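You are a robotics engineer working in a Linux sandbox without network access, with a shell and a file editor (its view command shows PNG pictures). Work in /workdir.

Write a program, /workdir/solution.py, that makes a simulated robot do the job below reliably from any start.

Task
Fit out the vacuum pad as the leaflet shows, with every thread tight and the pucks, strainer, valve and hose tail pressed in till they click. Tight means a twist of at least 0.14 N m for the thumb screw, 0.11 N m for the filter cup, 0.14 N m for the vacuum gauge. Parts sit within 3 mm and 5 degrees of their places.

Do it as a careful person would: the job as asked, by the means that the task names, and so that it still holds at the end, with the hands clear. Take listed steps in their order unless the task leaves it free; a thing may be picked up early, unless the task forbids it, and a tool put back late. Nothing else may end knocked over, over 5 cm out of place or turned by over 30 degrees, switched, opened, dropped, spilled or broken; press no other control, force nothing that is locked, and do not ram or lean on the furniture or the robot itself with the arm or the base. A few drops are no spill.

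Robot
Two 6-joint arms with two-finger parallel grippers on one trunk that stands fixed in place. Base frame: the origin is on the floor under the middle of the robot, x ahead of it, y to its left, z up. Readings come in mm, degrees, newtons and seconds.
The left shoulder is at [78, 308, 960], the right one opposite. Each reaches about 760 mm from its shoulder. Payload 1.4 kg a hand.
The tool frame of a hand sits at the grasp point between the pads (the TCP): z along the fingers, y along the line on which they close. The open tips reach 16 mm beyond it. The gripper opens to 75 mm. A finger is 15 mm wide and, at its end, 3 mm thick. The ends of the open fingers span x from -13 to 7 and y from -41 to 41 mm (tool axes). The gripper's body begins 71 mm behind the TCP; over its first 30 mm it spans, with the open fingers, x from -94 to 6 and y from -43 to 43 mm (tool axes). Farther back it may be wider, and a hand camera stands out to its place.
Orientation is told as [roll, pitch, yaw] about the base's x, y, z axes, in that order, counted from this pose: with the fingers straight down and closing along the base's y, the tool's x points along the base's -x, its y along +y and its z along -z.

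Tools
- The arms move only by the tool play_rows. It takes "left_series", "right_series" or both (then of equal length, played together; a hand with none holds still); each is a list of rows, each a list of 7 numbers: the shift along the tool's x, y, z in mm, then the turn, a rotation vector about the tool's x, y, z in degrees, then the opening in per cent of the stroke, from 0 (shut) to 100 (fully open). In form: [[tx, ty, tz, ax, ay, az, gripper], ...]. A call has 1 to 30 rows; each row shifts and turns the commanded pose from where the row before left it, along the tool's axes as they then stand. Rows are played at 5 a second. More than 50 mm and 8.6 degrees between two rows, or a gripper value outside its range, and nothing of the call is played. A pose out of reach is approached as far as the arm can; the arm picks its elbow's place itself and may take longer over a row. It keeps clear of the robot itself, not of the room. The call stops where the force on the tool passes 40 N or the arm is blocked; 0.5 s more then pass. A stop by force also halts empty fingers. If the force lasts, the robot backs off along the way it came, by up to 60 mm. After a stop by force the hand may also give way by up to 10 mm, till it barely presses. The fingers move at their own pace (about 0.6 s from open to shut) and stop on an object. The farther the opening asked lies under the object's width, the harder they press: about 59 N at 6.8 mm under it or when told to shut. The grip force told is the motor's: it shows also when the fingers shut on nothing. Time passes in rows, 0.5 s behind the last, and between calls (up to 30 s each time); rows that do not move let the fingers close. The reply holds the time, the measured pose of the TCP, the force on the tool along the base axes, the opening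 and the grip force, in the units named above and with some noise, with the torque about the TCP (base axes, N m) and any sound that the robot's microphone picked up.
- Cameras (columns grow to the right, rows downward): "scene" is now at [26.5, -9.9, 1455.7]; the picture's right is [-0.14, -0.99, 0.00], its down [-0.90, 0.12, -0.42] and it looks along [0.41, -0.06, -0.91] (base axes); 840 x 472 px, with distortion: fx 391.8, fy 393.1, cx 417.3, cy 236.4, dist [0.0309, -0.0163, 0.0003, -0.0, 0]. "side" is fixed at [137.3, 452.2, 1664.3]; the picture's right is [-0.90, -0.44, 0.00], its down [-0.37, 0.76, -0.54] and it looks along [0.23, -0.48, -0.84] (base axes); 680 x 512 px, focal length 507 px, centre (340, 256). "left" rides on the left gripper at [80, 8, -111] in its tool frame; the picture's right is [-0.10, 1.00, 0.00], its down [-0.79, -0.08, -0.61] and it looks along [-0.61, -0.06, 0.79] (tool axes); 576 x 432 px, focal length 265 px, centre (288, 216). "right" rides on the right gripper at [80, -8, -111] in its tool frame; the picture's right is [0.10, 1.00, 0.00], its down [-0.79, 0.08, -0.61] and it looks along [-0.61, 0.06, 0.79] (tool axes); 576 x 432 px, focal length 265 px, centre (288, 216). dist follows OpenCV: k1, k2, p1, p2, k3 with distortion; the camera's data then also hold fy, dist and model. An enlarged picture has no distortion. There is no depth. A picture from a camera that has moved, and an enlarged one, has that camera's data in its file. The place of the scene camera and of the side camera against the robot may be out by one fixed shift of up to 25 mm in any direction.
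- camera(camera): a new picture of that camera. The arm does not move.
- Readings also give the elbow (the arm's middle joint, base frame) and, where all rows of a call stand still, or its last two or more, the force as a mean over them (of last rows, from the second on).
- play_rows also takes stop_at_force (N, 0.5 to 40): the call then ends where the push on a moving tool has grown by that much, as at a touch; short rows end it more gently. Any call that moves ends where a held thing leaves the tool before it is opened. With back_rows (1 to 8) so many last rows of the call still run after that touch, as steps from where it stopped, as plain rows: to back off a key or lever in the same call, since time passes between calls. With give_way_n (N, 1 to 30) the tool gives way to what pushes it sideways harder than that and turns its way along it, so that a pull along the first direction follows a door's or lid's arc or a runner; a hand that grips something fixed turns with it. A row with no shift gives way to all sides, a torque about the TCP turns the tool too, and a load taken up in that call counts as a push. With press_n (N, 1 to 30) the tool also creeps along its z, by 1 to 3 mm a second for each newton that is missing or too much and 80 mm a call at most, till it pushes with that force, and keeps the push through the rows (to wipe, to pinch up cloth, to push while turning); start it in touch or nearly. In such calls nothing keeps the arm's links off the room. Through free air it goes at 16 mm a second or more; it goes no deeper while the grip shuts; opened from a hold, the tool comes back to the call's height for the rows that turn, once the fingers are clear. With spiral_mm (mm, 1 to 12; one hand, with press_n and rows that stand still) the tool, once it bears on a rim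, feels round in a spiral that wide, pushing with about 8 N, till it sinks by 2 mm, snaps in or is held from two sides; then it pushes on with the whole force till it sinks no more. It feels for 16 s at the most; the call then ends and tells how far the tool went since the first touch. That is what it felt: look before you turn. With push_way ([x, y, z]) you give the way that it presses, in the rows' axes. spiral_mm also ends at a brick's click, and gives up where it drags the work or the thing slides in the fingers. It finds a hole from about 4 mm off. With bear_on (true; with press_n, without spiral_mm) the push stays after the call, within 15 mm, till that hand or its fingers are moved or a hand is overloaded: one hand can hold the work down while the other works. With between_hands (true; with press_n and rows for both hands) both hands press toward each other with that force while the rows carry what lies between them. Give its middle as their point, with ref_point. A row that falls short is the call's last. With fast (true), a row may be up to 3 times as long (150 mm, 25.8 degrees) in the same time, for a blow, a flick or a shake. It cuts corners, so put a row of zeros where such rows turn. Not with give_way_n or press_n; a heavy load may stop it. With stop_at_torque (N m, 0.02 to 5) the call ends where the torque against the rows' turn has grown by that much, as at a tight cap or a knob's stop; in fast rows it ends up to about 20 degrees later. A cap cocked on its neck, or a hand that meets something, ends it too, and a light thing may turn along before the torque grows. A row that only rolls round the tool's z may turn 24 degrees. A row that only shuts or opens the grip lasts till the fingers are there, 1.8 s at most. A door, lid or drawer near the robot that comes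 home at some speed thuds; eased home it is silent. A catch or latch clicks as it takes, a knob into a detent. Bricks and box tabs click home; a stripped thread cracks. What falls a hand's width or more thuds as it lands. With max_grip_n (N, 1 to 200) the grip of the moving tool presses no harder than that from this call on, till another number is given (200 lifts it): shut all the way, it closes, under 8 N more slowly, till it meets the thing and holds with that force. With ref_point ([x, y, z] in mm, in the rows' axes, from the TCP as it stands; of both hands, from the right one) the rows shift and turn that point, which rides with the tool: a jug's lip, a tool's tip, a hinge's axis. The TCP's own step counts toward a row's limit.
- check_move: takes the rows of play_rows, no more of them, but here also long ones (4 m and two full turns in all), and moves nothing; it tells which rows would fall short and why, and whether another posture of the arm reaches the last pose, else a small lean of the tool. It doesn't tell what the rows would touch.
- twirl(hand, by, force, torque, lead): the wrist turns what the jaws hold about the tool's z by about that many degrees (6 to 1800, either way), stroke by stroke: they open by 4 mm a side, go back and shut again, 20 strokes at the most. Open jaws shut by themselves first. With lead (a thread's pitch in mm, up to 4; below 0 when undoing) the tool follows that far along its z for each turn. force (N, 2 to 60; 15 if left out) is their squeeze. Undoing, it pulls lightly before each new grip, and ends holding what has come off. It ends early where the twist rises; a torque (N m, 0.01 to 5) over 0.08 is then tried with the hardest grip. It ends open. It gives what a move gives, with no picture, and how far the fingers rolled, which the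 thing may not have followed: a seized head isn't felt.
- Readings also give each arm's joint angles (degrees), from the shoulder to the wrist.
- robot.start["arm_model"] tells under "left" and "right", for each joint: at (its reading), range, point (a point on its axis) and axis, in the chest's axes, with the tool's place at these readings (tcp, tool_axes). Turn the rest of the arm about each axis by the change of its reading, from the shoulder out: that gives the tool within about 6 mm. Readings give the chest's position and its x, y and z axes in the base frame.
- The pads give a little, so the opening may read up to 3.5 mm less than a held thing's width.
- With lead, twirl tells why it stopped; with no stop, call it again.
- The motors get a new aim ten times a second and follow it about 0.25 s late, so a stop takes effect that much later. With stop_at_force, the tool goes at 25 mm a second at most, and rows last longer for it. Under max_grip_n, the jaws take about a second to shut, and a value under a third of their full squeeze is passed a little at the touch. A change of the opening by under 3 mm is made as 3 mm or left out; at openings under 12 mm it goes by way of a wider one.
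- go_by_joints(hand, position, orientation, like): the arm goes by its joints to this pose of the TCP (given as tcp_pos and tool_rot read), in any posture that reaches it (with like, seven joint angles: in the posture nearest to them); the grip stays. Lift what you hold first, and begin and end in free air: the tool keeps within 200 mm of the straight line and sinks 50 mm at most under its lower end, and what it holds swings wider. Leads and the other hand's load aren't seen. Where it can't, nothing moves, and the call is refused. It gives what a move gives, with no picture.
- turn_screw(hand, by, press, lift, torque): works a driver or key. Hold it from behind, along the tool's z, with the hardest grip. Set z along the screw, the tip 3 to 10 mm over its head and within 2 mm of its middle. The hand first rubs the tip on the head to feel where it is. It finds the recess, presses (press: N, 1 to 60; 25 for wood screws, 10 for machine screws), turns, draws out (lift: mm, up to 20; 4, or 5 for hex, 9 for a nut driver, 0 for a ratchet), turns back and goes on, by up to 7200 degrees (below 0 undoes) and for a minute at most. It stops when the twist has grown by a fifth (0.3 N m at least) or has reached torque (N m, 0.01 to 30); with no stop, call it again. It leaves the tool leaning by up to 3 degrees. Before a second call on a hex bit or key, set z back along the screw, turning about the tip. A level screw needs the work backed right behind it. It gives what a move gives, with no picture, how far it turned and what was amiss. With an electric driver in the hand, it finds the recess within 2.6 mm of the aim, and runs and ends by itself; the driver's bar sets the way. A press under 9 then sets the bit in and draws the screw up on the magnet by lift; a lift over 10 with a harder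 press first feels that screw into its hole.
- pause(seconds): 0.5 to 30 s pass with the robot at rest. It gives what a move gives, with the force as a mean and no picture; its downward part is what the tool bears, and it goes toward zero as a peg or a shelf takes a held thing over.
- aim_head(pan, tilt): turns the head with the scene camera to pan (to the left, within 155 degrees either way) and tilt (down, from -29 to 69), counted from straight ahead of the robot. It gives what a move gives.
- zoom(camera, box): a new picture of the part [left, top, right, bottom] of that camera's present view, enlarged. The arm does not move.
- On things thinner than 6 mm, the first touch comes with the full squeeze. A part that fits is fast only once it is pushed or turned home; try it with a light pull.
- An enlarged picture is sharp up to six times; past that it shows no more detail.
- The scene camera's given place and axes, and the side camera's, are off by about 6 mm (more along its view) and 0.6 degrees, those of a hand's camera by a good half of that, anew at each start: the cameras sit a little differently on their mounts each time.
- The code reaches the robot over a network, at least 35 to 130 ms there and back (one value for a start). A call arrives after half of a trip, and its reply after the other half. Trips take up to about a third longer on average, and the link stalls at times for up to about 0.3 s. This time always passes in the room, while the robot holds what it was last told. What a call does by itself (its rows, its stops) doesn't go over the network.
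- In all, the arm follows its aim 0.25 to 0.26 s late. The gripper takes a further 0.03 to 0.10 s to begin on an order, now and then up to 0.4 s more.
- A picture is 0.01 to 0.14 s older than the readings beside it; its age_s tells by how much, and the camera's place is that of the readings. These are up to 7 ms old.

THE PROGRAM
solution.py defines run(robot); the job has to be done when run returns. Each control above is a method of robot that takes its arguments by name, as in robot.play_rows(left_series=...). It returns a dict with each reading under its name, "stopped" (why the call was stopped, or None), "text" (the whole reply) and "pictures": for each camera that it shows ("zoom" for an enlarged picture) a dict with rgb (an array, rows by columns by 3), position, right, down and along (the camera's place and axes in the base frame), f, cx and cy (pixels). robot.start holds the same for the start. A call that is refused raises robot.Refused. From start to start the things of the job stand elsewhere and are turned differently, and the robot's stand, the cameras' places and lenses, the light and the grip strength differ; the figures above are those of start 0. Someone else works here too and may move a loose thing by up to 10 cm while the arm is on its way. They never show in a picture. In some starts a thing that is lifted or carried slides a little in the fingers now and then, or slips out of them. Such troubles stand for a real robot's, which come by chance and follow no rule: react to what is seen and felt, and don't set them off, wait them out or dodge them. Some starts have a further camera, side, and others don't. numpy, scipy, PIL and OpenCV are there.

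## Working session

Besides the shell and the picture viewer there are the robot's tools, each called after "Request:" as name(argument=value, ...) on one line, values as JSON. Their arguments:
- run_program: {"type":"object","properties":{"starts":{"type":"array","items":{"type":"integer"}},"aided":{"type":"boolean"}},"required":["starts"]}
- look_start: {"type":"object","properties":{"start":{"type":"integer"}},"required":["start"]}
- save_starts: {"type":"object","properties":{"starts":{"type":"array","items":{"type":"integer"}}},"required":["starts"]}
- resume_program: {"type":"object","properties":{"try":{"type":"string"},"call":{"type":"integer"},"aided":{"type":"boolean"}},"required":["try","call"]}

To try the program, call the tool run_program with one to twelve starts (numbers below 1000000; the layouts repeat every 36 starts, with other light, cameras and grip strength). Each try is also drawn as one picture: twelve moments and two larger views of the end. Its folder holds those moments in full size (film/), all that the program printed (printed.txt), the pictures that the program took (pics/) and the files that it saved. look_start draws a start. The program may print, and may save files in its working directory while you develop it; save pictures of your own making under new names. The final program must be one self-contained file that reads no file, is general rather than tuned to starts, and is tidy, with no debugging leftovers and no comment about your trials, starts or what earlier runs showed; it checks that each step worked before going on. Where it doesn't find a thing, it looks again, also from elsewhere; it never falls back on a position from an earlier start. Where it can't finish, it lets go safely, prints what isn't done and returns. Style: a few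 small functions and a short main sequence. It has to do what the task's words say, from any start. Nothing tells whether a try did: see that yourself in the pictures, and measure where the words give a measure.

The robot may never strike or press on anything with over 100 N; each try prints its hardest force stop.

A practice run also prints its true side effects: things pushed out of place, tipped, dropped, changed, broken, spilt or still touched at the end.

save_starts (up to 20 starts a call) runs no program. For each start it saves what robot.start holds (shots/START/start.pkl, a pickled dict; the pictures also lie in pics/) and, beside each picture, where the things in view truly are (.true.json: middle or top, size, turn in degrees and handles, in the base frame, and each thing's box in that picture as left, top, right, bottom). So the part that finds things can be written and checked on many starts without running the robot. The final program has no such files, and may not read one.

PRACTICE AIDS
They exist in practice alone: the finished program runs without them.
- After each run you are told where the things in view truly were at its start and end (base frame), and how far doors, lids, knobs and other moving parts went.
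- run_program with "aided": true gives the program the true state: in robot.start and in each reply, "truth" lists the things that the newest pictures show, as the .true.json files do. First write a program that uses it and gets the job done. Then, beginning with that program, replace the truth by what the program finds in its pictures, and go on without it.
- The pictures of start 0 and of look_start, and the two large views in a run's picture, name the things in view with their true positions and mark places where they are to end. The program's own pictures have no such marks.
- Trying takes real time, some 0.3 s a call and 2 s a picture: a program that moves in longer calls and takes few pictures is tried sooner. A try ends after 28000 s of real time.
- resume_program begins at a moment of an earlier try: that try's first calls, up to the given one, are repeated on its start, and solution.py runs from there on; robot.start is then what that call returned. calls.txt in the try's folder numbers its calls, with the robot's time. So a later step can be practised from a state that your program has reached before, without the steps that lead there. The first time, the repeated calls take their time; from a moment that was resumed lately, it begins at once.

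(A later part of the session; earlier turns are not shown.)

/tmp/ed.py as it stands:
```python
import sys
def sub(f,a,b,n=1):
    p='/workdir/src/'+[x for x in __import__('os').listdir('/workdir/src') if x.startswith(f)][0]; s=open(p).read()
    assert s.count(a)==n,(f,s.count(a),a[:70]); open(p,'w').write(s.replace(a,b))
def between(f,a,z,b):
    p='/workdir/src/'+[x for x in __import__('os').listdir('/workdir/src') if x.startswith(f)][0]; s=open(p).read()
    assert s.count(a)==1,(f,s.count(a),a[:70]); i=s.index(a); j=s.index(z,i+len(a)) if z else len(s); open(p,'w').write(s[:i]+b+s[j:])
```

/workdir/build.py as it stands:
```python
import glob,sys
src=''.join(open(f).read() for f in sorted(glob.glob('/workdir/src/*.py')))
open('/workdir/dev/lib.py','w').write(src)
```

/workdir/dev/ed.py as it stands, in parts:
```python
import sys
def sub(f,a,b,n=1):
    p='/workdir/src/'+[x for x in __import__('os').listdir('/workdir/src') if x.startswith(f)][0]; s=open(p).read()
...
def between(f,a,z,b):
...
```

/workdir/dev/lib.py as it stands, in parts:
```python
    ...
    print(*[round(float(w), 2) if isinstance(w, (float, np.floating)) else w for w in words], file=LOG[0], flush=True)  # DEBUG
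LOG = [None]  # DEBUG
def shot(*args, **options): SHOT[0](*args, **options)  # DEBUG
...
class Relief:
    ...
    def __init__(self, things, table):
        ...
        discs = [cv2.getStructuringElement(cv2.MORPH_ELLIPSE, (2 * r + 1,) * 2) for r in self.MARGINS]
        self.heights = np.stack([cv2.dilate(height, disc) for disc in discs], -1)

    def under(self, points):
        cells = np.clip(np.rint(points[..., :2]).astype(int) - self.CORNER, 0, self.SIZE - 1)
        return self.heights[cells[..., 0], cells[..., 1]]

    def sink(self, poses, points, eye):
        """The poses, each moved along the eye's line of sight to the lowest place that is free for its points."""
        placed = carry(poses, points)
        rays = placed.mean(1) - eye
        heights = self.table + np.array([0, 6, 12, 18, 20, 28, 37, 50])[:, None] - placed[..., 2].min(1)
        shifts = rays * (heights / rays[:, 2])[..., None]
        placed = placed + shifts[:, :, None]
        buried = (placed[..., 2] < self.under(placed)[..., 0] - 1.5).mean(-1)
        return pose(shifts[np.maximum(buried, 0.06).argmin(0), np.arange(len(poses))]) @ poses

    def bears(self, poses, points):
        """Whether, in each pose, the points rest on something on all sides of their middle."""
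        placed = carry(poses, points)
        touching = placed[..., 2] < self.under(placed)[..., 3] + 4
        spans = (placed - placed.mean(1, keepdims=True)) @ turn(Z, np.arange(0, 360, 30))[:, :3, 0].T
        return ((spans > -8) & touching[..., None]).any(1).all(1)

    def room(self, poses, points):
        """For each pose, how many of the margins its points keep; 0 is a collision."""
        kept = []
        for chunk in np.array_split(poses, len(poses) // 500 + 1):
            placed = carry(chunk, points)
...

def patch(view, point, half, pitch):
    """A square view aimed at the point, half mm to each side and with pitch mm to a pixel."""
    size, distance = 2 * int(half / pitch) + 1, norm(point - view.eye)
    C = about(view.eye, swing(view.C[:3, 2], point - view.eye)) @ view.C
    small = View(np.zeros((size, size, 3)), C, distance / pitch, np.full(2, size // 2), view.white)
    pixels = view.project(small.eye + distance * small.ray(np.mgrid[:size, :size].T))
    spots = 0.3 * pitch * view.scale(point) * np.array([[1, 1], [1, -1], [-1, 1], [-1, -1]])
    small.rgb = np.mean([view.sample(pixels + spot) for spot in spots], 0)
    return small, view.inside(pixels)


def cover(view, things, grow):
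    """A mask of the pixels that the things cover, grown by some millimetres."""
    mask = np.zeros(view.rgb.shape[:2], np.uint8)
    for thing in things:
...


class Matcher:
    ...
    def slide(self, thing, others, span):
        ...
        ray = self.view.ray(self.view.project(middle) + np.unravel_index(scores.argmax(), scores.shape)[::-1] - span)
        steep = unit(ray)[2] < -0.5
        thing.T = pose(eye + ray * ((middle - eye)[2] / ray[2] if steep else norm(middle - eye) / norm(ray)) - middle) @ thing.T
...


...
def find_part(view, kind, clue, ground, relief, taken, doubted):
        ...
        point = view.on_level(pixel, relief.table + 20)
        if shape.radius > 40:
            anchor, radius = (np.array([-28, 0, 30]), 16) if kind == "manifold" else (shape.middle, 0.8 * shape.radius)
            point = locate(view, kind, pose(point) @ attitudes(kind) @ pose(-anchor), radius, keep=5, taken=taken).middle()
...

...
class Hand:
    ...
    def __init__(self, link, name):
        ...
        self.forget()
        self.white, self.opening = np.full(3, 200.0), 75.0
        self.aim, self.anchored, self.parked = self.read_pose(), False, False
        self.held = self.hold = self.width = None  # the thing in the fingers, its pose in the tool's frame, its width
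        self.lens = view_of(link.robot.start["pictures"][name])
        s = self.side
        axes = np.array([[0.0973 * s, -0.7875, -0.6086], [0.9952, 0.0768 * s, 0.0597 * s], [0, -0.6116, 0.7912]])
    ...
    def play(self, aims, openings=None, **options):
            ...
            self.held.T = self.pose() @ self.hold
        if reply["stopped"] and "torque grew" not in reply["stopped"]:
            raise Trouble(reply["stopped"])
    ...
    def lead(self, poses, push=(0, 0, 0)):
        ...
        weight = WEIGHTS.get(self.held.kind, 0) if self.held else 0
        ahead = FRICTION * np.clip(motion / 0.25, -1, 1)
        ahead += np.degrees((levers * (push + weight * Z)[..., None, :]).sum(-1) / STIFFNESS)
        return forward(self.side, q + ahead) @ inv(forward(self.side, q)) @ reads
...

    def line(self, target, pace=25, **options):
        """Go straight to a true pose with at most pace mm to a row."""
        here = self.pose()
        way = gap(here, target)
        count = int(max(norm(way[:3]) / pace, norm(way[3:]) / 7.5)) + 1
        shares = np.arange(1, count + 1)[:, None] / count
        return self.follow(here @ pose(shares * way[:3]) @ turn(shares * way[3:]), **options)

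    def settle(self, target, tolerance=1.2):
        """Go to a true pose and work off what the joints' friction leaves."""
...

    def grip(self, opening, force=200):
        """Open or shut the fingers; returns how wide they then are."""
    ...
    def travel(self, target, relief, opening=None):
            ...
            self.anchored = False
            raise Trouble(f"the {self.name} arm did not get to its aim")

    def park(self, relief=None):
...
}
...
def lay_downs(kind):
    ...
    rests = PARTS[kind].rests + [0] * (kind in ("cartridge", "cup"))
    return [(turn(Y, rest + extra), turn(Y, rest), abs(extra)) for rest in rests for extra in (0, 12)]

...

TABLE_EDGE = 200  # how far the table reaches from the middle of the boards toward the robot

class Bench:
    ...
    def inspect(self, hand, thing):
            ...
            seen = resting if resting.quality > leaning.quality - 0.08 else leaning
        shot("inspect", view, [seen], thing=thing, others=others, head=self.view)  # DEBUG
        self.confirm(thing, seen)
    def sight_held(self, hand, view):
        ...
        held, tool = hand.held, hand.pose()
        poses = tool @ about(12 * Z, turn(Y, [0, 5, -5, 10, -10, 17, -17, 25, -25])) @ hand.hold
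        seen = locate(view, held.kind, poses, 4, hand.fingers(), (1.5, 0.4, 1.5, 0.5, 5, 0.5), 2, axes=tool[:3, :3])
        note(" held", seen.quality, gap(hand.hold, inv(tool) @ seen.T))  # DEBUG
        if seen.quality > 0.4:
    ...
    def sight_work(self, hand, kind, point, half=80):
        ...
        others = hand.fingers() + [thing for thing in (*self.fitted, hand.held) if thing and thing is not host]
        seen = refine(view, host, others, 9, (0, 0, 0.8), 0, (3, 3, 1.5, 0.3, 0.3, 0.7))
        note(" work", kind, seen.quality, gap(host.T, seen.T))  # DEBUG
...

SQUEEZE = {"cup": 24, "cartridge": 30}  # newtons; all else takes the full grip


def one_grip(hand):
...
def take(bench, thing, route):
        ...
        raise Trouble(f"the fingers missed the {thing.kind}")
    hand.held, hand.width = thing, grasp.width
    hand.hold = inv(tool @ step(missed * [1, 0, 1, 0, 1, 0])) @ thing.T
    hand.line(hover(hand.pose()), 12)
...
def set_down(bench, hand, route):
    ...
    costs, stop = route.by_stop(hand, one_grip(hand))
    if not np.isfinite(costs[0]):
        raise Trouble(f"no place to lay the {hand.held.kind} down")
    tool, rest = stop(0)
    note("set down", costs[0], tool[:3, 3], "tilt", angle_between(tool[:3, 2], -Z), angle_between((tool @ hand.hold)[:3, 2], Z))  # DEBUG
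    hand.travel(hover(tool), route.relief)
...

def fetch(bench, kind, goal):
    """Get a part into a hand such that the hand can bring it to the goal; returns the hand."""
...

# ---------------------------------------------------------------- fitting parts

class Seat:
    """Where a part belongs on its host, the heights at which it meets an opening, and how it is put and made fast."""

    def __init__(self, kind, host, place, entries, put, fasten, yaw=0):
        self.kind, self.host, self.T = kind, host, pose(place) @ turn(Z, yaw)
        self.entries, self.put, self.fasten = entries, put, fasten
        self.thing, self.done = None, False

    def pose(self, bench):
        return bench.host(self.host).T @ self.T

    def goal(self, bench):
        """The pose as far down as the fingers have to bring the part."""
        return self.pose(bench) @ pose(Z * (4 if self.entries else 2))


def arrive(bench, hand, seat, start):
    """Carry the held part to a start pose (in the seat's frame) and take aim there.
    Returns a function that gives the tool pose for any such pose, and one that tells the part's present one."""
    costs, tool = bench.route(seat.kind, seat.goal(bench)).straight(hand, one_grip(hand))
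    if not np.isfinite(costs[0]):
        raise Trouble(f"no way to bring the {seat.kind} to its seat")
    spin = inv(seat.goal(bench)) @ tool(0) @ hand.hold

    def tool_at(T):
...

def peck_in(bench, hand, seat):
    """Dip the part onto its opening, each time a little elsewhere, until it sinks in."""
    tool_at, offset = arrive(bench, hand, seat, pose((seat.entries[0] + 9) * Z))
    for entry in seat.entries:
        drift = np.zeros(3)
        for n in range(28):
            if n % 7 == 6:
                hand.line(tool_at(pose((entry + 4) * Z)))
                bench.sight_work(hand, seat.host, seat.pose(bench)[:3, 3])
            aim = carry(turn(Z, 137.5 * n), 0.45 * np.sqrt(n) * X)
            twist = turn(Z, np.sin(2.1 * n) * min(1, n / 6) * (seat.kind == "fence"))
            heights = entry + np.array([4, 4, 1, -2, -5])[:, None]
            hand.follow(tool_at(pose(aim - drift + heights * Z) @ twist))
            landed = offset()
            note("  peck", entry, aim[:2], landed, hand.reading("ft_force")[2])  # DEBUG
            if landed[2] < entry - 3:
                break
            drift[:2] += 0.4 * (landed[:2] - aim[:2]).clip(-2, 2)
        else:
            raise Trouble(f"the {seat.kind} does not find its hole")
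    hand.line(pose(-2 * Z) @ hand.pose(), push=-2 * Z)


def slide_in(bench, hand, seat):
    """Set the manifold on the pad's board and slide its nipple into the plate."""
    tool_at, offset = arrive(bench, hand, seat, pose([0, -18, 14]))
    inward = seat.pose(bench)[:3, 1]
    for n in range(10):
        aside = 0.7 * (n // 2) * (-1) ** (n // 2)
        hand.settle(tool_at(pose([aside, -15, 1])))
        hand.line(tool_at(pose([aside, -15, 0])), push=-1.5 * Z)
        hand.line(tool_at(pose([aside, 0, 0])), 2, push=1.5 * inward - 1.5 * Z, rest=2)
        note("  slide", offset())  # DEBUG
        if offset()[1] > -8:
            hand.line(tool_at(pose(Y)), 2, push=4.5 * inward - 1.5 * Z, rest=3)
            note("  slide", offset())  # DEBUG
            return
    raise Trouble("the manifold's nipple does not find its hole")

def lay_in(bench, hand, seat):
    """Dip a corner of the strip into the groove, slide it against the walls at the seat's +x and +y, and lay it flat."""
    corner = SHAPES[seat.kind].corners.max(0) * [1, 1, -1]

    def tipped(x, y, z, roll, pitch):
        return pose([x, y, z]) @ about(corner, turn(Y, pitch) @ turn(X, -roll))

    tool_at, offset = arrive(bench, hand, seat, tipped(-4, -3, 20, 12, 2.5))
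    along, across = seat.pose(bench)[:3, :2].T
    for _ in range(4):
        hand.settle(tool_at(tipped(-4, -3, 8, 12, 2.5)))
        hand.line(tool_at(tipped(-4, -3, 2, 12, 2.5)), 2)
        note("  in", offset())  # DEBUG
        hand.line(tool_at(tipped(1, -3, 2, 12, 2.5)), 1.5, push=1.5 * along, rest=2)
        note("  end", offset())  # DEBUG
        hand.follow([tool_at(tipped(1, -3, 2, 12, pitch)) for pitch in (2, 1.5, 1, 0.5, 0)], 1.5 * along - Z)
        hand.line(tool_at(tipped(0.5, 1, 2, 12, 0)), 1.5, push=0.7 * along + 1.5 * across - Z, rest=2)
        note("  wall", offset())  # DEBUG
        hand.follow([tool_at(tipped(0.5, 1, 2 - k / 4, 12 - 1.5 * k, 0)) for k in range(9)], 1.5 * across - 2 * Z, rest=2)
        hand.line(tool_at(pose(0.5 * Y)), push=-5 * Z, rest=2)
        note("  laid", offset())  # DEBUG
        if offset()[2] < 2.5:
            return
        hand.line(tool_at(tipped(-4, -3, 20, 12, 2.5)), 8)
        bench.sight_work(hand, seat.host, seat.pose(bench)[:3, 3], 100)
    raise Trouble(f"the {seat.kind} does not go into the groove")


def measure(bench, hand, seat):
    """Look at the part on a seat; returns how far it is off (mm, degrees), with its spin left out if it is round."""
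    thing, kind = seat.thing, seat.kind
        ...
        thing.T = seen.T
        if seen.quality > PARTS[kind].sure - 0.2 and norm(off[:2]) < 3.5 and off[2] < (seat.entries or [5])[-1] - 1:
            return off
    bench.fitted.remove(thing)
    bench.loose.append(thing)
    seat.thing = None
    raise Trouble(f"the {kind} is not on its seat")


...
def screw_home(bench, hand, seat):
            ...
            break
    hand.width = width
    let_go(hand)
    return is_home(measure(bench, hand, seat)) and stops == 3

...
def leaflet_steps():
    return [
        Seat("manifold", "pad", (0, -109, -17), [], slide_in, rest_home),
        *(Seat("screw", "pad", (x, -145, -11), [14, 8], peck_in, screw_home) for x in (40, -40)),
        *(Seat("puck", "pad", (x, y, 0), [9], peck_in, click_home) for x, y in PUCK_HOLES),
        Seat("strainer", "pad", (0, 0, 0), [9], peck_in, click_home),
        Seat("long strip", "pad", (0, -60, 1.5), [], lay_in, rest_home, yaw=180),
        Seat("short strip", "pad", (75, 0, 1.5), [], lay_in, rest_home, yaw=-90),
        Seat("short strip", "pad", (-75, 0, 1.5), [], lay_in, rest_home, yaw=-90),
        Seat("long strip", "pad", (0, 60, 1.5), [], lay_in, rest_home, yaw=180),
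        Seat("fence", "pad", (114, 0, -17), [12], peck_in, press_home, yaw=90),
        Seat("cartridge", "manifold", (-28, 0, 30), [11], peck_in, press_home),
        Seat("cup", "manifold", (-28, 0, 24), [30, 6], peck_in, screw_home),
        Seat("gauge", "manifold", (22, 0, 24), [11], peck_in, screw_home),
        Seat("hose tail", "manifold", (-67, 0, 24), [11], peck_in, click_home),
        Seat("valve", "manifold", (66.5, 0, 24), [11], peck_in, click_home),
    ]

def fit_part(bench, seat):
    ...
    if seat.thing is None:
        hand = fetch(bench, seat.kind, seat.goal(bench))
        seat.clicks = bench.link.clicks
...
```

View /workdir/pics/m.png

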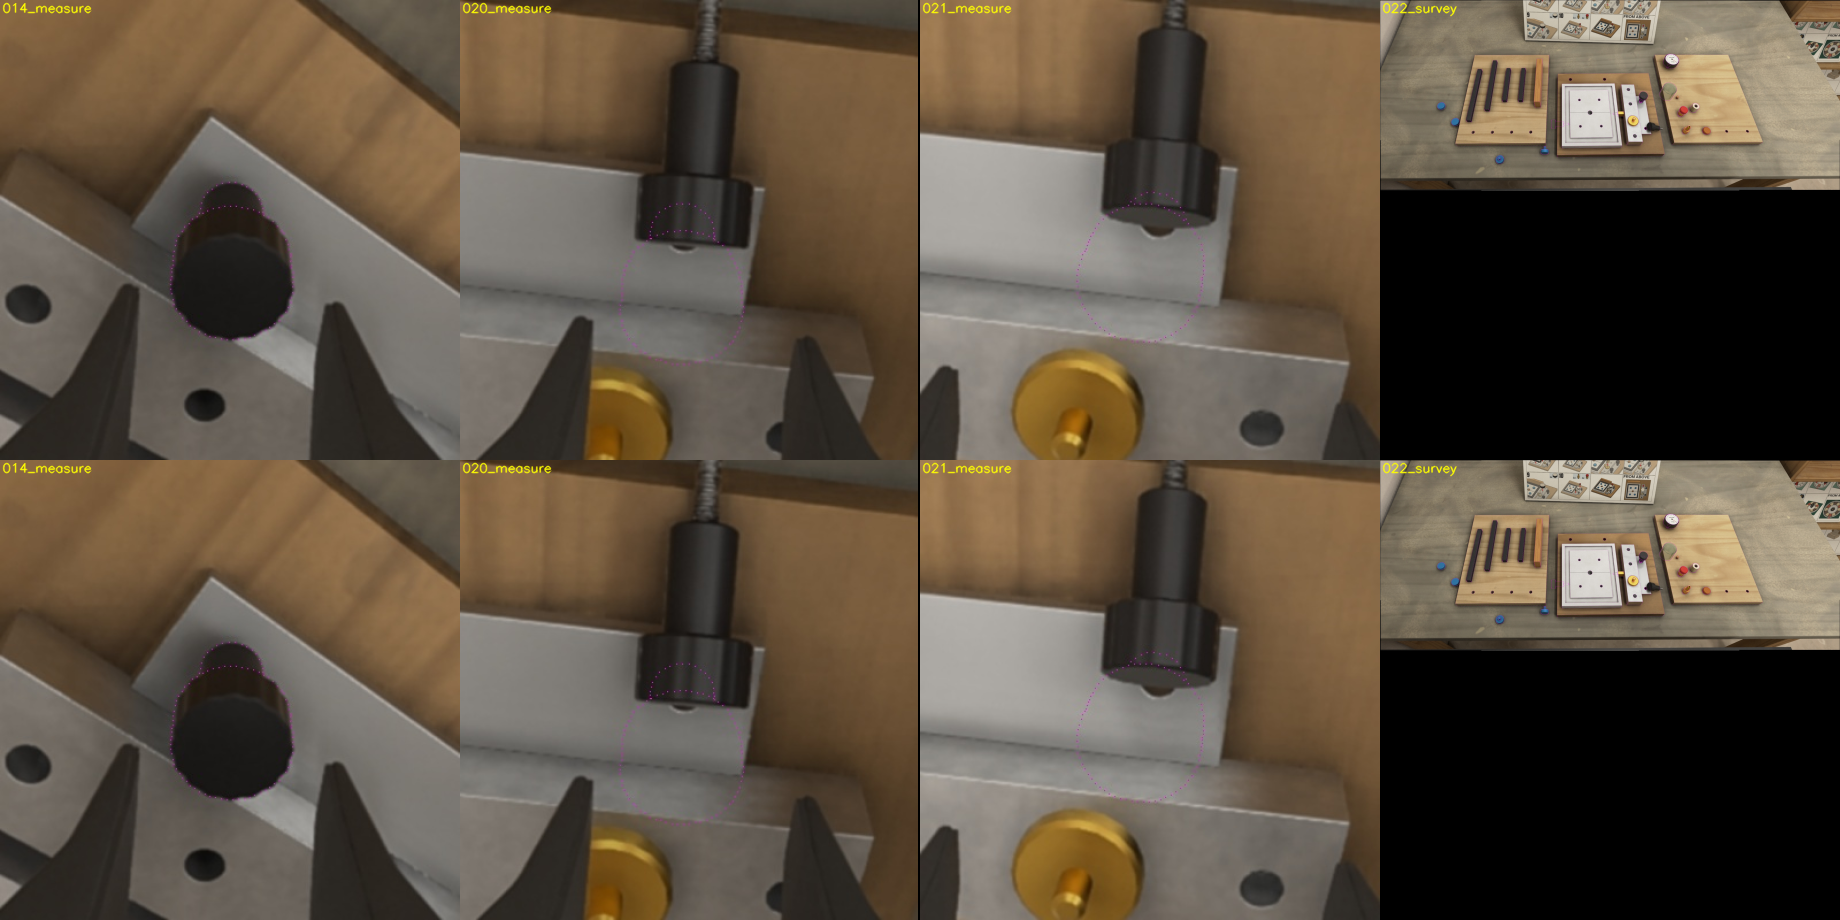

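```bash
cd /workdir; cp -r src dev/src_ctx5; cat > dev/p2.py <<'E'
from ed import *
# level patches for near views
between('c_','def patch(','def cover(','''def patch(view, point, half, pitch):
    """A square view about the point, half mm to each side and with pitch mm to a pixel; from close by it is level."""
    size, sight = 2 * int(half / pitch) + 1, point - view.eye
    axis = -Z if norm(sight) < 2 * half else unit(sight)
    C = about(view.eye, swing(view.C[:3, 2], axis)) @ view.C
    small = View(np.zeros((size, size, 3)), C, sight @ axis / pitch, np.zeros(2), view.white)
    small.centre = size // 2 - small.project(point)
    pixels = view.project(small.eye + sight @ axis * small.ray(np.mgrid[:size, :size].T))
    spots = 0.3 * pitch * view.focal / norm(sight) * np.array([[1, 1], [1, -1], [-1, 1], [-1, -1]])
    small.rgb = np.mean([view.sample(pixels + spot) for spot in spots], 0)
    return small, view.inside(pixels)


''')
sub('c_','steep = unit(ray)[2] < -0.5','steep = self.view.C[2, 2] < -0.5')
# relief: eroded floor, rest
sub('b_','''        self.heights = np.stack([cv2.dilate(height, disc) for disc in discs], -1)

    def under(self, points):
        cells = np.clip(np.rint(points[..., :2]).astype(int) - self.CORNER, 0, self.SIZE - 1)
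        return self.heights[cells[..., 0], cells[..., 1]]
''','''        self.heights = np.stack([cv2.dilate(height, disc) for disc in discs], -1)
        self.floor = cv2.erode(height, discs[2])

    def cells(self, points):
        return tuple(np.moveaxis(np.clip(np.rint(points[..., :2]).astype(int) - self.CORNER, 0, self.SIZE - 1), -1, 0))

    def under(self, points):
        return self.heights[self.cells(points)]

    def depth(self, points):
        """How deep points lie in the things, not counting those that just graze a side."""
        return self.floor[self.cells(points)] - points[..., 2]

    def rest(self, thing):
        """The pose in which a thing comes to rest when it is let down from about its present one."""
        T, points = thing.T, thing.shape.points[::2]
        if T[2, 2] > 0.9 and points[:, 2].min() < -8:
            near_hole = norm(carry(T, points)[:, None, :2] - self.holes[:, :2], axis=2).min(1) < 9
            points = points[(points[:, 2] > -0.1) | ~near_hole]
        for reach in 4, 2, 0.7, 0.3:
            tilts = np.mgrid[-3:4, -3:4, :1].reshape(3, -1).T * reach
            poses = about(carry(T, thing.shape.middle), turn(tilts)) @ T
            lifts = self.depth(carry(poses, points)).max(1)
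            best = (lifts + 0.04 * norm(tilts, axis=1)).argmin()
            T = pose(lifts[best] * Z) @ poses[best]
        return T
''')
sub('b_','''        placed = placed + shifts[:, :, None]
        buried = (placed[..., 2] < self.under(placed)[..., 0] - 1.5).mean(-1)
''','''        buried = (self.depth(placed + shifts[:, :, None]) > 1.5).mean(-1)
''')
# arm: learnt lags
sub('e_','''        self.white, self.opening = np.full(3, 200.0), 75.0
''','''        self.white, self.opening = np.full(3, 200.0), 75.0
        self.lags = np.array([-FRICTION, FRICTION])  # of the joints, going down and going up
        self.wanted = self.way = np.zeros(6)  # the joint angles that the last move was to end at, and their way there
''')
sub('e_','''        ahead = FRICTION * np.clip(motion / 0.25, -1, 1)
''','''        way = np.clip(motion / 0.25, -1, 1)
        self.wanted, self.way = q[-1], way[-1]
        ahead = self.lags[0] + (self.lags[1] - self.lags[0]) * (1 + way) / 2
''')
between('e_','    def settle(','    def grip(','''    def adapt(self):
        """After a move through free air, correct the lags by what the joints have fallen short."""
        short = (self.wanted - inverse(self.side, self.read_pose())[0]).clip(-0.6, 0.6)
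        self.lags += 0.15 * short * (np.outer([-1, 1], self.way) > 0.9)

    def settle(self, target, tolerance=1.5):
        """Come down on a true pose from just above it, and again if the joints' friction leaves the tool off it."""
        aim = target
        for _ in range(4):
            self.line(hover(aim, 10), 12, rest=0)
            self.line(aim, 3)
            self.adapt()
            left = (target - self.pose())[:3, 3]
            note("  settle", left)  # DEBUG
            if norm(left) < tolerance:
                break
            aim = pose(0.4 * left) @ aim

''')
sub('e_','''            raise Trouble(f"the {self.name} arm did not get to its aim")
''','''            note("aim", gap(self.read_pose(), self.aim), self.joints(), ends)  # DEBUG
            raise Trouble(f"the {self.name} arm did not get to its aim")
        self.adapt()
''')
sub('e_','''        if reply["stopped"] and "torque grew" not in reply["stopped"]:''','''        if reply["stopped"] and "stop_at_torque" not in options:''')
# bench
between('g_','        if shape.radius > 40:\n            seen = search','        shot("inspect"','''        relief, guesses = self.relief(thing), []
        if shape.radius > 40:
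            free = search(view, thing, others, 20, 10)
        else:
            poses = np.vstack([pose(thing.middle()) @ attitudes(kind, True) @ pose(-shape.middle), thing.T[None]])
            poses = (pose(np.outer([-6, 6], unit(thing.middle() - view.eye)))[:, None] @ poses).reshape(-1, 4, 4)
            free = refine(view, locate(view, kind, poses, 20, others, keep=6), others, 3, 8, 8, (8, 6))
            guesses.append(locate(view, kind, resting_poses(kind, free.middle(), relief, view.eye), 4, others, RESTING, 5))
        resting = free
        for _ in range(2):
            resting = locate(view, kind, relief.rest(resting)[None], 8, others, RESTING, 1)
        resting = max([*guesses, resting], key=lambda seen: seen.quality)
        note(" rest/free", resting.quality, free.quality, angle_between(free.T[:3, 2], Z), free.middle() - resting.middle())  # DEBUG
        seen = resting if resting.quality > free.quality - 0.08 else free
''')
sub('g_','TABLE_EDGE = 200','RESTING = (4, 4, 0.4, 0.5, 0.5, 10)  # how far a part may be from a pose in which it rests\nTABLE_EDGE = 200')
between('g_','        poses = tool @ about(12 * Z, turn(Y, [0, 5','        note(" held"','''
        def located(pitches, play):
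            poses = tool @ about(12 * Z, turn(Y, pitches)) @ hand.hold
            return locate(view, held.kind, poses, 4, hand.fingers(), (1.5, 0.4, 1.5, 0.05, play, 0.2), 2, axes=tool[:3, :3])

        kept, turned = located([0], 0.6), located([0, 5, -5, 10, -10, 17, -17, 25, -25], 5)
        seen = turned if turned.quality > kept.quality + 0.04 else kept
''')
E
cd dev; python3 p2.py; cd ..; python3 build.py; cat > dev/y2.py <<'E'
from ex import *
import glob
rng=np.random.default_rng(0); bad=0
for f in sorted(glob.glob('/workdir/runs/034_start8/sh/*aim.pkl'))[::2]+['/workdir/runs/034_start8/sh/078_aim.pkl']:
    v,th,o,_=load_shot(f); host=th[0]; out=[]; t0=time.time()
    for k in range(4):
        h=Thing(host.kind,pose([*rng.uniform(-5,5,2),rng.uniform(-1,1)])@about(host.middle(),turn(Z,rng.uniform(-1,1)))@host.T)
        s=refine(v,h,o,9,(0,0,.8),0,(3,3,1.5,.3,.3,.7)); out.append((round(float(s.quality),2),gap(host.T,s.T)[[0,1,2,5]]))
    print(f[-11:-8],host.kind[:3],*['%.2f %s'%x for x in out],round(time.time()-t0))
E
cd dev; OMP_NUM_THREADS=1 python3 y2.py
```

```text
005 pad 0.59 [ 0.  0. -0. -0.] 0.59 [ 0.  0. -0. -0.] 0.59 [ 0. -0. -0. -0.] 0.59 [ 0.  0. -0. -0.] 1
018 pad 0.66 [ 0.1 -0.  -0.   0. ] 0.66 [ 0. -0.  0.  0.] 0.66 [ 0.1 -0.  -0.   0. ] 0.66 [ 0. -0.  0.  0.] 1
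027 pad 0.76 [-0. -0. -0.  0.] 0.76 [-0.  0. -0.  0.] 0.76 [-0.  0. -0.  0.] 0.76 [-0. -0. -0.  0.] 1
029 pad 0.74 [ 0.  0.  0. -0.] 0.74 [-0.  0. -0. -0.] 0.74 [ 0.  0. -0. -0.] 0.74 [-0. -0. -0.  0.] 1
037 pad 0.63 [ 0. -0. -0.  0.] 0.63 [ 0. -0. -0.  0.] 0.63 [ 0. -0. -0.  0.] 0.63 [ 0. -0. -0.  0.] 2
047 pad 0.59 [-0. -0.  0.  0.] 0.59 [-0.  0.  0.  0.] 0.59 [-0.  0.  0.  0.] 0.59 [-0.  0.  0.  0.] 2
054 pad 0.61 [-0. -0.  0.  0.] 0.62 [-0. -0.  0.  0.] 0.61 [-0. -0. -0.  0.] 0.62 [-0. -0.  0. -0.] 2
056 pad 0.59 [-0.  0.  0.  0.] 0.59 [-0.  0.  0.  0.] 0.59 [-0.  0.  0.  0.] 0.59 [-0.  0.  0.  0.] 2
058 pad 0.59 [-0. -0. -0.  0.] 0.59 [-0. -0. -0.  0.] 0.59 [-0.  0.  0.  0.] 0.59 [-0. -0.  0. -0.] 2
067 pad 0.68 [0. 0. 0. 0.] 0.68 [ 0.  0. -0.  0.] 0.68 [0. 0. 0. 0.] 0.68 [-0.  0.  0.  0.] 2
078 pad 0.64 [-0.   6.2  0.8 -0. ] 0.64 [-0.   6.2  0.8 -0. ] 0.64 [-0.   6.2  0.8 -0. ] 0.64 [-0.   6.2  0.8 -0. ] 2
091 pad 0.56 [ 0.  -0.   0.1 -0. ] 0.56 [-0.   0.  -0.1  0. ] 0.56 [-0.  0. -0.  0.] 0.56 [-0.   0.  -0.1 -0. ] 2
114 man 0.61 [-0.  -0.   0.   0.1] 0.61 [-0.  -0.   0.   0.1] 0.61 [-0. -0. -0.  0.] 0.61 [-0. -0.  0.  0.] 2
120 man 0.67 [-0.   0.  -0.1  0. ] 0.67 [-0.   0.  -0.1  0. ] 0.67 [ 0. -0.  0.  0.] 0.67 [-0.   0.  -0.1  0. ] 2
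122 man 0.66 [-0.   0.  -0.1  0. ] 0.67 [ 0. -0.  0.  0.] 0.66 [-0.1  0.1 -0.2  0. ] 0.67 [-0.   0.  -0.1  0. ] 2
136 man 0.63 [ 0.  0. -0. -0.] 0.63 [ 0.   0.  -0.1  0. ] 0.63 [ 0.1  0.  -0.1 -0. ] 0.63 [ 0.1  0.  -0.1 -0. ] 2
078 pad 0.64 [-0.   6.2  0.8 -0. ] 0.64 [-0.   6.2  0.8 -0. ] 0.64 [-0.   6.2  0.8 -0. ] 0.52 [-0.  -1.8  0.8 -0.1] 2
```

```bash
cd /workdir; cat > dev/p3.py <<'E'
from ed import *
sub('g_','seen = refine(view, host, others, 9,','seen = refine(view, host, others, 12,')
sub('f_','''    return [(turn(Y, rest + extra), turn(Y, rest), abs(extra)) for rest in rests for extra in (0, 12)]''',
'''    return [(turn(Y, tilt), turn(Y, rest), abs(tilt - rest)) for rest in rests for tilt in {0, rest, rest + 12}]''')
between('h_','class Seat:','def arrive(','''class Seat:
    """Where a part belongs on its host, the height at which it meets its opening, and how it is put and made fast."""

    def __init__(self, kind, host, place, entry, put, fasten, yaw=0):
        self.kind, self.host, self.T = kind, host, pose(place) @ turn(Z, yaw)
        self.entry, self.put, self.fasten = entry, put, fasten
        self.thing, self.done = None, False

    def pose(self, bench):
        return bench.host(self.host).T @ self.T

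    def goal(self, bench, leeway=0):
        """The pose as far down as the fingers have to bring the part."""
        return self.pose(bench) @ pose(Z * (leeway + (4 if self.put is peck_in else 2)))


''')
between('h_','def fetch(','# ---------------------------------------------------------------- fitting parts','''def fetch(bench, seat):
    """Get a part into a hand such that the hand can bring it to the seat; returns the hand."""
    kind = seat.kind
    for _ in range(5):
        things = [thing for thing in bench.loose if thing.kind == kind]
        if not things:
            raise Trouble(f"no {kind} is to be seen")
        if len(things) > 1:
            route = bench.route(kind, seat.goal(bench))
            grasps = [route.grasp(thing, bench.relief(thing), bench.random) for thing in things]
            things = [things[np.argmin([grasp.cost if grasp else np.inf for grasp in grasps])]]
        route = bench.route(kind, seat.goal(bench), things[0])
        hand = take(bench, things[0], route)
        straight = bench.route(kind, seat.goal(bench, LEEWAY)).straight(hand, one_grip(hand))[0][0]
        if straight < RESTAGE + 10 or straight < route.by_stop(hand, one_grip(hand))[0][0] + 3:
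            return hand
        set_down(bench, hand, route)
    raise Trouble(f"no fitting grip on the {kind}")


''')
sub('h_','''SQUEEZE = {"cup": 24, "cartridge": 30}  # newtons; all else takes the full grip
''','''SQUEEZE = {"cup": 24, "cartridge": 30}  # newtons; all else takes the full grip
LEEWAY = 3  # by how much a grip may have turned out deeper than planned
''')
sub('h_','''    costs, tool = bench.route(seat.kind, seat.goal(bench)).straight(hand, one_grip(hand))
    if not np.isfinite(costs[0]):
        raise Trouble(f"no way to bring the {seat.kind} to its seat")
    spin = inv(seat.goal(bench)) @ tool(0) @ hand.hold
''','''    goal = seat.goal(bench, LEEWAY)
    costs, tool = bench.route(seat.kind, goal).straight(hand, one_grip(hand))
    spin = inv(goal) @ tool(0) @ hand.hold
''')
sub('h_','''    if not np.isfinite(costs[0]):
        raise Trouble(f"no place to lay the {hand.held.kind} down")
    tool, rest = stop(0)
''','''    tool, rest = stop(0) if np.isfinite(costs[0]) else (pose(2 * Z) @ hand.source, hand.source @ hand.hold)
''')
sub('h_','''    hand.held, hand.width = thing, grasp.width
''','''    hand.held, hand.width, hand.source = thing, grasp.width, hand.pose()
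''')
sub('e_','''        self.held = self.hold = self.width = None  # the thing in the fingers, its pose in the tool's frame, its width
''','''        self.held = self.hold = self.width = None  # the thing in the fingers, its pose in the tool's frame, its width
        self.source = None  # the tool's pose as it took that thing
''')
between('h_','def peck_in(','def slide_in(','''def peck_in(bench, hand, seat):
    """Dip the part onto its opening, each time a little elsewhere, until it sinks in."""
    tool_at, offset = arrive(bench, hand, seat, pose((seat.entry + 12) * Z))

    def dip(aim, *heights):
        hand.follow(tool_at(pose(np.outer(seat.entry + np.array(heights), Z)) @ aim))
        return offset()[:3] - seat.entry * Z

    centre = np.zeros(3)
    for n in range(30):
        if n % 6 == 0:
            centre -= dip(pose(centre), 13, 13, 10, 7, 4) * [0.6, 0.6, 0]
            note("  dry", offset())  # DEBUG
            bench.sight_work(hand, seat.host, seat.pose(bench)[:3, 3], max(80, hand.held.shape.radius + 20))
        twist = np.sin(2.1 * n) * min(1, n / 6) * (seat.kind == "fence")
        aim = pose(centre + carry(turn(Z, 137.5 * n), 0.5 * np.sqrt(n) * X)) @ turn(Z, twist)
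        landed = dip(aim, 10, 10, 7, 4, 1, -2, -5)
        note("  peck", aim[:2, 3] - centre[:2], landed, hand.reading("ft_force")[2])  # DEBUG
        if landed[2] < -2.5 and dip(aim, -7, -9)[2] < -4.5:
            note("  sank", offset(), hand.reading("ft_force")[2])  # DEBUG
            hand.line(pose(-min(offset()[2] - 5, 25) * Z * (seat.kind == "cup")) @ hand.pose(), 3)
            stir(hand, (0, 2, 4, 5, 2, 0) if seat.fasten is screw_home else (0,))
            note("  down", offset(), hand.reading("ft_force")[2])  # DEBUG
            return
    raise Trouble(f"the {seat.kind} does not find its hole")


def stir(hand, radii):
    """Circle with the held part under a light push, so that it drops as deep as it will."""
    centre = hand.pose()
    for radius in radii:
        centre[2, 3] = hand.pose()[2, 3] - 1
        hand.follow(pose(radius * SPINS[::3 if radius else 12, :3, 0]) @ centre, -2.5 * Z, rest=0)
        note("   stir", hand.pose()[:3, 3] - centre[:3, 3], hand.reading("ft_force")[2])  # DEBUG


''')
between('h_','def lay_in(','def measure(','''def lay_in(bench, hand, seat):
    """Dip a corner of the strip into the groove, slide it against the end at the seat's +x and a side, and lay it flat."""
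    along, across, _, place = seat.pose(bench)[:3].T
    side = np.sign(across @ (arm_base(hand.side) - place))
    corner = SHAPES[seat.kind].corners.max(0) * [1, side, -1]

    def tipped(x, y, z, roll, pitch):
        return pose([x, side * y, z]) @ about(corner, turn(Y, pitch) @ turn(X, -side * roll))

    def ease_to(stance, push):
        hand.line(tool_at(tipped(*stance)), 1.5, 2, push=push @ np.array([along, side * across, -Z]), rest=2)
        note("  lay", stance, offset(), hand.reading("ft_force"))  # DEBUG
        return offset()

    tool_at, offset = arrive(bench, hand, seat, tipped(-4, -3, 20, 16, 3))
    for _ in range(5):
        hand.settle(tool_at(tipped(-4, -3, 10, 16, 3)))
        bench.sight_work(hand, seat.host, place, 100)
        ease_to((-4, -3, 1.5, 16, 3), (0, 0, 1))
        if ease_to((0.5, -3, 1.5, 16, 3), (1, 0, 1.5))[0] < 3.5:
            ease_to((0.5, -3, 1.5, 16, 0), (1, 0, 2))
            ease_to((0.5, 0.5, 0.5, 16, 0), (0.5, 1.5, 2))
            ease_to((0.5, 0.5, 0, 0, 0), (0, 1.5, 2.5))
            if ease_to((0, 0, 0, 0, 0), (0, 0, 5))[2] < 2.5:
                return
        hand.line(pose(15 * Z) @ hand.pose(), 5)
    raise Trouble(f"the {seat.kind} does not go into the groove")


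''')
sub('e_','''    def line(self, target, pace=25, **options):
        """Go straight to a true pose with at most pace mm to a row."""''','''    def line(self, target, pace=25, turning=7.5, **options):
        """Go straight to a true pose with at most pace mm and turning degrees to a row."""''')
sub('e_','norm(way[3:]) / 7.5)) + 1\n        shares','norm(way[3:]) / turning)) + 1\n        shares')
sub('h_','''off[2] < (seat.entries or [5])[-1] - 1:
            return off
    bench.fitted.remove(thing)
    bench.loose.append(thing)
    seat.thing = None
    raise Trouble(f"the {kind} is not on its seat")
''','''off[2] < seat.ready:
            return off
    bench.fitted.remove(thing)
    bench.loose.append(thing)
    seat.thing = None
    raise Trouble(f"the {kind} is not on its seat")
''')
sub('h_','''        self.thing, self.done = None, False
''','''        self.ready = {"screw": 7.5, "cup": 10}.get(kind, entry - 2 if entry else 2.2)  # the most that it stands up once put
        self.thing, self.done = None, False
''')
sub('i_','''        Seat("manifold", "pad", (0, -109, -17), [], slide_in, rest_home),
        *(Seat("screw", "pad", (x, -145, -11), [14, 8], peck_in, screw_home) for x in (40, -40)),
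        *(Seat("puck", "pad", (x, y, 0), [9], peck_in, click_home) for x, y in PUCK_HOLES),
        Seat("strainer", "pad", (0, 0, 0), [9], peck_in, click_home),
        Seat("long strip", "pad", (0, -60, 1.5), [], lay_in, rest_home, yaw=180),
        Seat("short strip", "pad", (75, 0, 1.5), [], lay_in, rest_home, yaw=-90),
        Seat("short strip", "pad", (-75, 0, 1.5), [], lay_in, rest_home, yaw=-90),
        Seat("long strip", "pad", (0, 60, 1.5), [], lay_in, rest_home, yaw=180),
        Seat("fence", "pad", (114, 0, -17), [12], peck_in, press_home, yaw=90),
        Seat("cartridge", "manifold", (-28, 0, 30), [11], peck_in, press_home),
        Seat("cup", "manifold", (-28, 0, 24), [30, 6], peck_in, screw_home),
        Seat("gauge", "manifold", (22, 0, 24), [11], peck_in, screw_home),
        Seat("hose tail", "manifold", (-67, 0, 24), [11], peck_in, click_home),
        Seat("valve", "manifold", (66.5, 0, 24), [11], peck_in, click_home),
''','''        Seat("manifold", "pad", (0, -109, -17), 0, slide_in, rest_home),
        *(Seat("screw", "pad", (x, -145, -11), 14, peck_in, screw_home) for x in (40, -40)),
        *(Seat("puck", "pad", (x, y, 0), 9, peck_in, click_home) for x, y in PUCK_HOLES),
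        Seat("strainer", "pad", (0, 0, 0), 9, peck_in, click_home),
        Seat("long strip", "pad", (0, 60, 1.5), 0, lay_in, rest_home, yaw=180),
        *(Seat("short strip", "pad", (x, 1, 1.5), 0, lay_in, rest_home, yaw=90) for x in (75, -75)),
        Seat("long strip", "pad", (0, -60, 1.5), 0, lay_in, rest_home, yaw=180),
        Seat("fence", "pad", (114, 0, -17), 12, peck_in, press_home, yaw=90),
        Seat("cartridge", "manifold", (-28, 0, 30), 11, peck_in, press_home),
        Seat("cup", "manifold", (-28, 0, 24), 30, peck_in, screw_home),
        Seat("gauge", "manifold", (22, 0, 24), 11, peck_in, screw_home),
        Seat("hose tail", "manifold", (-67, 0, 24), 11, peck_in, click_home),
        Seat("valve", "manifold", (66.5, 0, 24), 11, peck_in, click_home),
''')
sub('i_','fetch(bench, seat.kind, seat.goal(bench))','fetch(bench, seat)')
sub('h_','''    hand.width = width
    let_go(hand)
    return is_home(measure''','''    PROBE[0](bench, hand, seat, tools)  # DEBUG
    hand.width = width
    let_go(hand)
    return is_home(measure''')
sub('a_','LOG = [None]  # DEBUG','LOG = [None]; PROBE = [lambda *a: None]  # DEBUG')
E
cd dev; python3 p3.py; cd ..; python3 build.py; cat > solution.py <<'E'
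import sys; sys.path.insert(0,'/workdir/dev')
from ex import *
def probe(bench,hand,seat,tools):
    w=ROUND[seat.kind][0][1]; hand.play([hand.aim],[w+9]); hand.line(tools[0]); hand.grip(0,200 if seat.kind!='cup' else 40); r=[]
    for a in [*np.arange(1,12,1),*range(12,80,3)]:
        T=about(seat.pose(bench)[:3,3],turn(Z,-a))@tools[0]
        rep=hand.follow([T],-2*Z,rest=1,stop_at_torque=4)
        r.append('%.1f:%.2f%s'%(gap(tools[0],hand.pose())[5],hand.reading('ft_torque')[2],'!' if rep['stopped'] else ''))
    note('probe',*r)
PROBE[0]=probe
@safe
def run(robot):
    s=start_no(); b=begin(robot); print(persist(b,prepare)); b.survey()
    jobs(b,{8:[0,13,14,15],12:[0,1,12],5:[8,9,10,11,12],17:[0,1,8,9,10,11]}[s],2)
    note('lags',*[h.lags.round(2).tolist() for h in b.hands])
E
```

```text
(no output)
```

Request:
run_program(starts=[8,12,5,17])

```text
start 8: the program ran to its end; ended at 429 s after 316 calls; force stops 0; side effects: vp gauge is still touched; picture: runs/039_start8/film.png
truly, at the start (base frame, mm): vacuum pad middle [430.0, -90.0, 758.0], turned -90.0 degrees; long seal strip middle [429.0, 278.0, 764.0], turned -91.0 degrees; long seal strip middle [460.0, 236.0, 764.0], turned -90.0 degrees; short seal strip middle [460.0, 192.0, 764.0], turned -90.0 degrees; short seal strip middle [460.0, 148.0, 764.0], turned -90.0 degrees; wooden fence middle [460.0, 100.0, 770.0], turned 0.0 degrees; manifold block middle [509.0, -434.0, 778.0], turned -122.0 degrees; filter cartridge middle [382.0, -326.0, 770.0], turned -160.0 degrees; thumb screw middle [320.0, -400.0, 767.0], turned -90.0 degrees; thumb screw middle [320.0, -455.0, 767.0], turned -90.0 degrees; bronze strainer middle [320.0, -345.0, 758.0], turned -90.0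 degrees; support puck middle [351.0, 319.0, 748.0], turned -167.0 degrees; support puck middle [398.0, 368.0, 748.0], turned -178.0 degrees; support puck middle [276.0, 77.0, 750.0], turned 90.0 degrees; support puck middle [253.0, 189.0, 748.0], turned 16.0 degrees; filter cup middle [428.0, -261.0, 778.0], turned 77.0 degrees
truly, at the end (base frame, mm): vacuum pad middle [385.0, -81.0, 758.0], turned -91.0 degrees; long seal strip middle [429.0, 278.0, 764.0], turned -91.0 degrees; long seal strip middle [460.0, 236.0, 764.0], turned -90.0 degrees; short seal strip middle [460.0, 192.0, 764.0], turned -90.0 degrees; short seal strip middle [460.0, 148.0, 764.0], turned -90.0 degrees; wooden fence middle [460.0, 100.0, 770.0], turned 0.0 degrees; manifold block middle [361.0, -191.0, 780.0], turned -152.0 degrees; filter cartridge middle [348.0, -165.0, 802.0], turned -75.0 degrees; thumb screw middle [320.0, -400.0, 767.0], turned -90.0 degrees; thumb screw middle [320.0, -455.0, 767.0], turned -90.0 degrees; bronze strainer middle [320.0, -345.0, 758.0], turned -90.0 degrees; support puck middle [351.0, 319.0, 748.0], turned -167.0 degrees; support puck middle [398.0, 368.0, 748.0], turned -178.0 degrees; support puck middle [276.0, 77.0, 750.0], turned 90.0 degrees; support puck middle [253.0, 189.0, 748.0], turned 16.0 degrees; filter cup middle [349.0, -165.0, 804.0], turned -118.0 degrees
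True
0 manif ok 42; 13 cartr ok 78; 14 cup FAIL 131; 15 gauge FAIL 49; cpu 74

start 12: the program ran to its end; ended at 270 s after 215 calls; force stops 0; side effects: none; picture: runs/039_start12/film.png
truly, at the start (base frame, mm): vacuum pad middle [430.0, -40.0, 758.0], turned -90.0 degrees; long seal strip middle [460.0, 330.0, 764.0], turned -90.0 degrees; long seal strip middle [460.0, 286.0, 764.0], turned -90.0 degrees; short seal strip middle [302.0, 142.0, 764.0], turned 66.0 degrees; short seal strip middle [460.0, 198.0, 764.0], turned -90.0 degrees; wooden fence middle [460.0, 150.0, 770.0], turned 0.0 degrees; manifold block middle [530.0, -406.0, 778.0], turned -140.0 degrees; filter cartridge middle [418.0, -240.0, 770.0], turned -90.0 degrees; thumb screw middle [320.0, -350.0, 767.0], turned -90.0 degrees; thumb screw middle [337.0, -447.0, 748.0], turned -36.0 degrees; bronze strainer middle [320.0, -295.0, 758.0], turned -90.0 degrees; support puck middle [286.0, 405.0, 748.0], turned -176.0 degrees; support puck middle [320.0, 265.0, 757.0], turned -90.0 degrees; support puck middle [320.0, 215.0, 757.0], turned -90.0 degrees; support puck middle [424.0, 366.0, 748.0], turned -61.0 degrees; filter cup middle [472.0, -240.0, 778.0], turned -90.0 degrees
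truly, at the end (base frame, mm): vacuum pad middle [386.0, -39.0, 758.0], turned -90.0 degrees; long seal strip middle [460.0, 330.0, 764.0], turned -90.0 degrees; long seal strip middle [460.0, 286.0, 764.0], turned -90.0 degrees; short seal strip middle [302.0, 142.0, 764.0], turned 66.0 degrees; short seal strip middle [460.0, 198.0, 764.0], turned -90.0 degrees; wooden fence middle [486.0, 9.0, 772.0], turned -90.0 degrees; manifold block middle [372.0, -101.0, 780.0], turned -90.0 degrees; filter cartridge middle [418.0, -240.0, 770.0], turned -90.0 degrees; thumb screw middle [320.0, -350.0, 767.0], turned -90.0 degrees; thumb screw middle [337.0, -447.0, 748.0], turned -36.0 degrees; bronze strainer middle [320.0, -295.0, 758.0], turned -90.0 degrees; support puck middle [286.0, 405.0, 748.0], turned -176.0 degrees; support puck middle [320.0, 265.0, 757.0], turned -90.0 degrees; support puck middle [320.0, 215.0, 757.0], turned -90.0 degrees; support puck middle [424.0, 366.0, 748.0], turned -61.0 degrees; filter cup middle [472.0, -240.0, 778.0], turned -90.0 degrees
True
0 manif ok 42; 1 screw FAIL 21; 12 fence ok 86; cpu 69

start 5: the program ran to its end; ended at 710 s after 637 calls; force stops 0; side effects: vp fence is still touched; picture: runs/039_start5/film.png
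truly, at the start (base frame, mm): vacuum pad middle [430.0, 10.0, 758.0], turned -90.0 degrees; long seal strip middle [460.0, 380.0, 764.0], turned -90.0 degrees; long seal strip middle [460.0, 336.0, 764.0], turned -90.0 degrees; short seal strip middle [460.0, 292.0, 764.0], turned -90.0 degrees; short seal strip middle [460.0, 248.0, 764.0], turned -90.0 degrees; wooden fence middle [460.0, 200.0, 770.0], turned 0.0 degrees; manifold block middle [532.0, -321.0, 778.0], turned -169.0 degrees; filter cartridge middle [447.0, -249.0, 770.0], turned 173.0 degrees; thumb screw middle [320.0, -300.0, 767.0], turned -90.0 degrees; thumb screw middle [294.0, -446.0, 748.0], turned -73.0 degrees; bronze strainer middle [320.0, -245.0, 758.0], turned -90.0 degrees; support puck middle [300.0, 462.0, 748.0], turned -35.0 degrees; support puck middle [366.0, 456.0, 748.0], turned -148.0 degrees; support puck middle [270.0, 206.0, 748.0], turned 148.0 degrees; support puck middle [320.0, 215.0, 757.0], turned -90.0 degrees; filter cup middle [466.0, -163.0, 778.0], turned -81.0 degrees
truly, at the end (base frame, mm): vacuum pad middle [430.0, 10.0, 758.0], turned -90.0 degrees; long seal strip middle [416.0, -2.0, 779.0], turned -90.0 degrees; long seal strip middle [416.0, 118.0, 779.0], turned -90.0 degrees; short seal strip middle [491.0, 59.0, 779.0], turned 180.0 degrees; short seal strip middle [341.0, 59.0, 779.0], turned 180.0 degrees; wooden fence middle [524.0, 71.0, 801.0], turned -90.0 degrees; manifold block middle [532.0, -322.0, 778.0], turned -169.0 degrees; filter cartridge middle [447.0, -249.0, 770.0], turned 173.0 degrees; thumb screw middle [320.0, -300.0, 767.0], turned -90.0 degrees; thumb screw middle [294.0, -446.0, 748.0], turned -73.0 degrees;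 bronze strainer middle [320.0, -245.0, 758.0], turned -90.0 degrees; support puck middle [300.0, 462.0, 748.0], turned -35.0 degrees; support puck middle [366.0, 456.0, 748.0], turned -148.0 degrees; support puck middle [270.0, 206.0, 748.0], turned 148.0 degrees; support puck middle [320.0, 215.0, 757.0], turned -90.0 degrees; filter cup middle [466.0, -163.0, 778.0], turned -81.0 degrees
False
8 long  FAIL 184; 9 short FAIL 75; 10 short FAIL 90; 11 long  FAIL 89; 12 fence FAIL 72; cpu 182

start 17: the program ran to its end; ended at 1084 s after 770 calls; force stops 0; side effects: vp base is still touched; picture: runs/039_start17/film.png
truly, at the start (base frame, mm): vacuum pad middle [430.0, -40.0, 758.0], turned -90.0 degrees; long seal strip middle [460.0, 330.0, 764.0], turned -90.0 degrees; long seal strip middle [460.0, 286.0, 764.0], turned -90.0 degrees; short seal strip middle [460.0, 242.0, 764.0], turned -90.0 degrees; short seal strip middle [460.0, 198.0, 764.0], turned -90.0 degrees; wooden fence middle [460.0, 150.0, 770.0], turned 0.0 degrees; manifold block middle [461.0, -412.0, 778.0], turned -21.0 degrees; filter cartridge middle [464.0, -270.0, 770.0], turned 43.0 degrees; thumb screw middle [320.0, -350.0, 767.0], turned -90.0 degrees; thumb screw middle [339.0, -488.0, 748.0], turned -165.0 degrees; bronze strainer middle [399.0, -188.0, 748.0], turned 176.0 degrees; support puck middle [342.0, 387.0, 748.0], turned -93.0 degrees; support puck middle [320.0, 265.0, 757.0], turned -90.0 degrees; support puck middle [497.0, 366.0, 748.0], turned 71.0 degrees; support puck middle [320.0, 165.0, 757.0], turned -90.0 degrees; filter cup middle [462.0, -219.0, 778.0], turned -106.0 degrees
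truly, at the end (base frame, mm): vacuum pad middle [424.0, -241.0, 758.0], turned -112.0 degrees; long seal strip middle [452.0, -136.0, 779.0], turned -112.0 degrees; long seal strip middle [460.0, 286.0, 764.0], turned -90.0 degrees; short seal strip middle [499.0, -220.0, 779.0], turned 158.0 degrees; short seal strip middle [400.0, -291.0, 794.0], turned 179.0 degrees; wooden fence middle [460.0, 150.0, 770.0], turned 0.0 degrees; manifold block middle [387.0, -294.0, 780.0], turned -113.0 degrees; filter cartridge middle [414.0, -455.0, 770.0], turned 26.0 degrees; thumb screw middle [412.0, -341.0, 775.0], turned -61.0 degrees; thumb screw middle [290.0, -674.0, 748.0], turned -139.0 degrees; bronze strainer middle [298.0, -408.0, 766.0], turned -162.0 degrees; support puck middle [342.0, 387.0, 748.0], turned -93.0 degrees; support puck middle [320.0, 265.0, 757.0], turned -90.0 degrees; support puck middle [497.0, 366.0, 748.0], turned 71.0 degrees; support puck middle [320.0, 165.0, 757.0], turned -90.0 degrees; filter cup middle [426.0, -408.0, 778.0], turned -123.0 degrees
False
0 manif ok 80; 1 screw FAIL 285; 8 long  ok 136; 9 short FAIL 47; 10 short FAIL 281; 11 long  FAIL 64; cpu 152
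```

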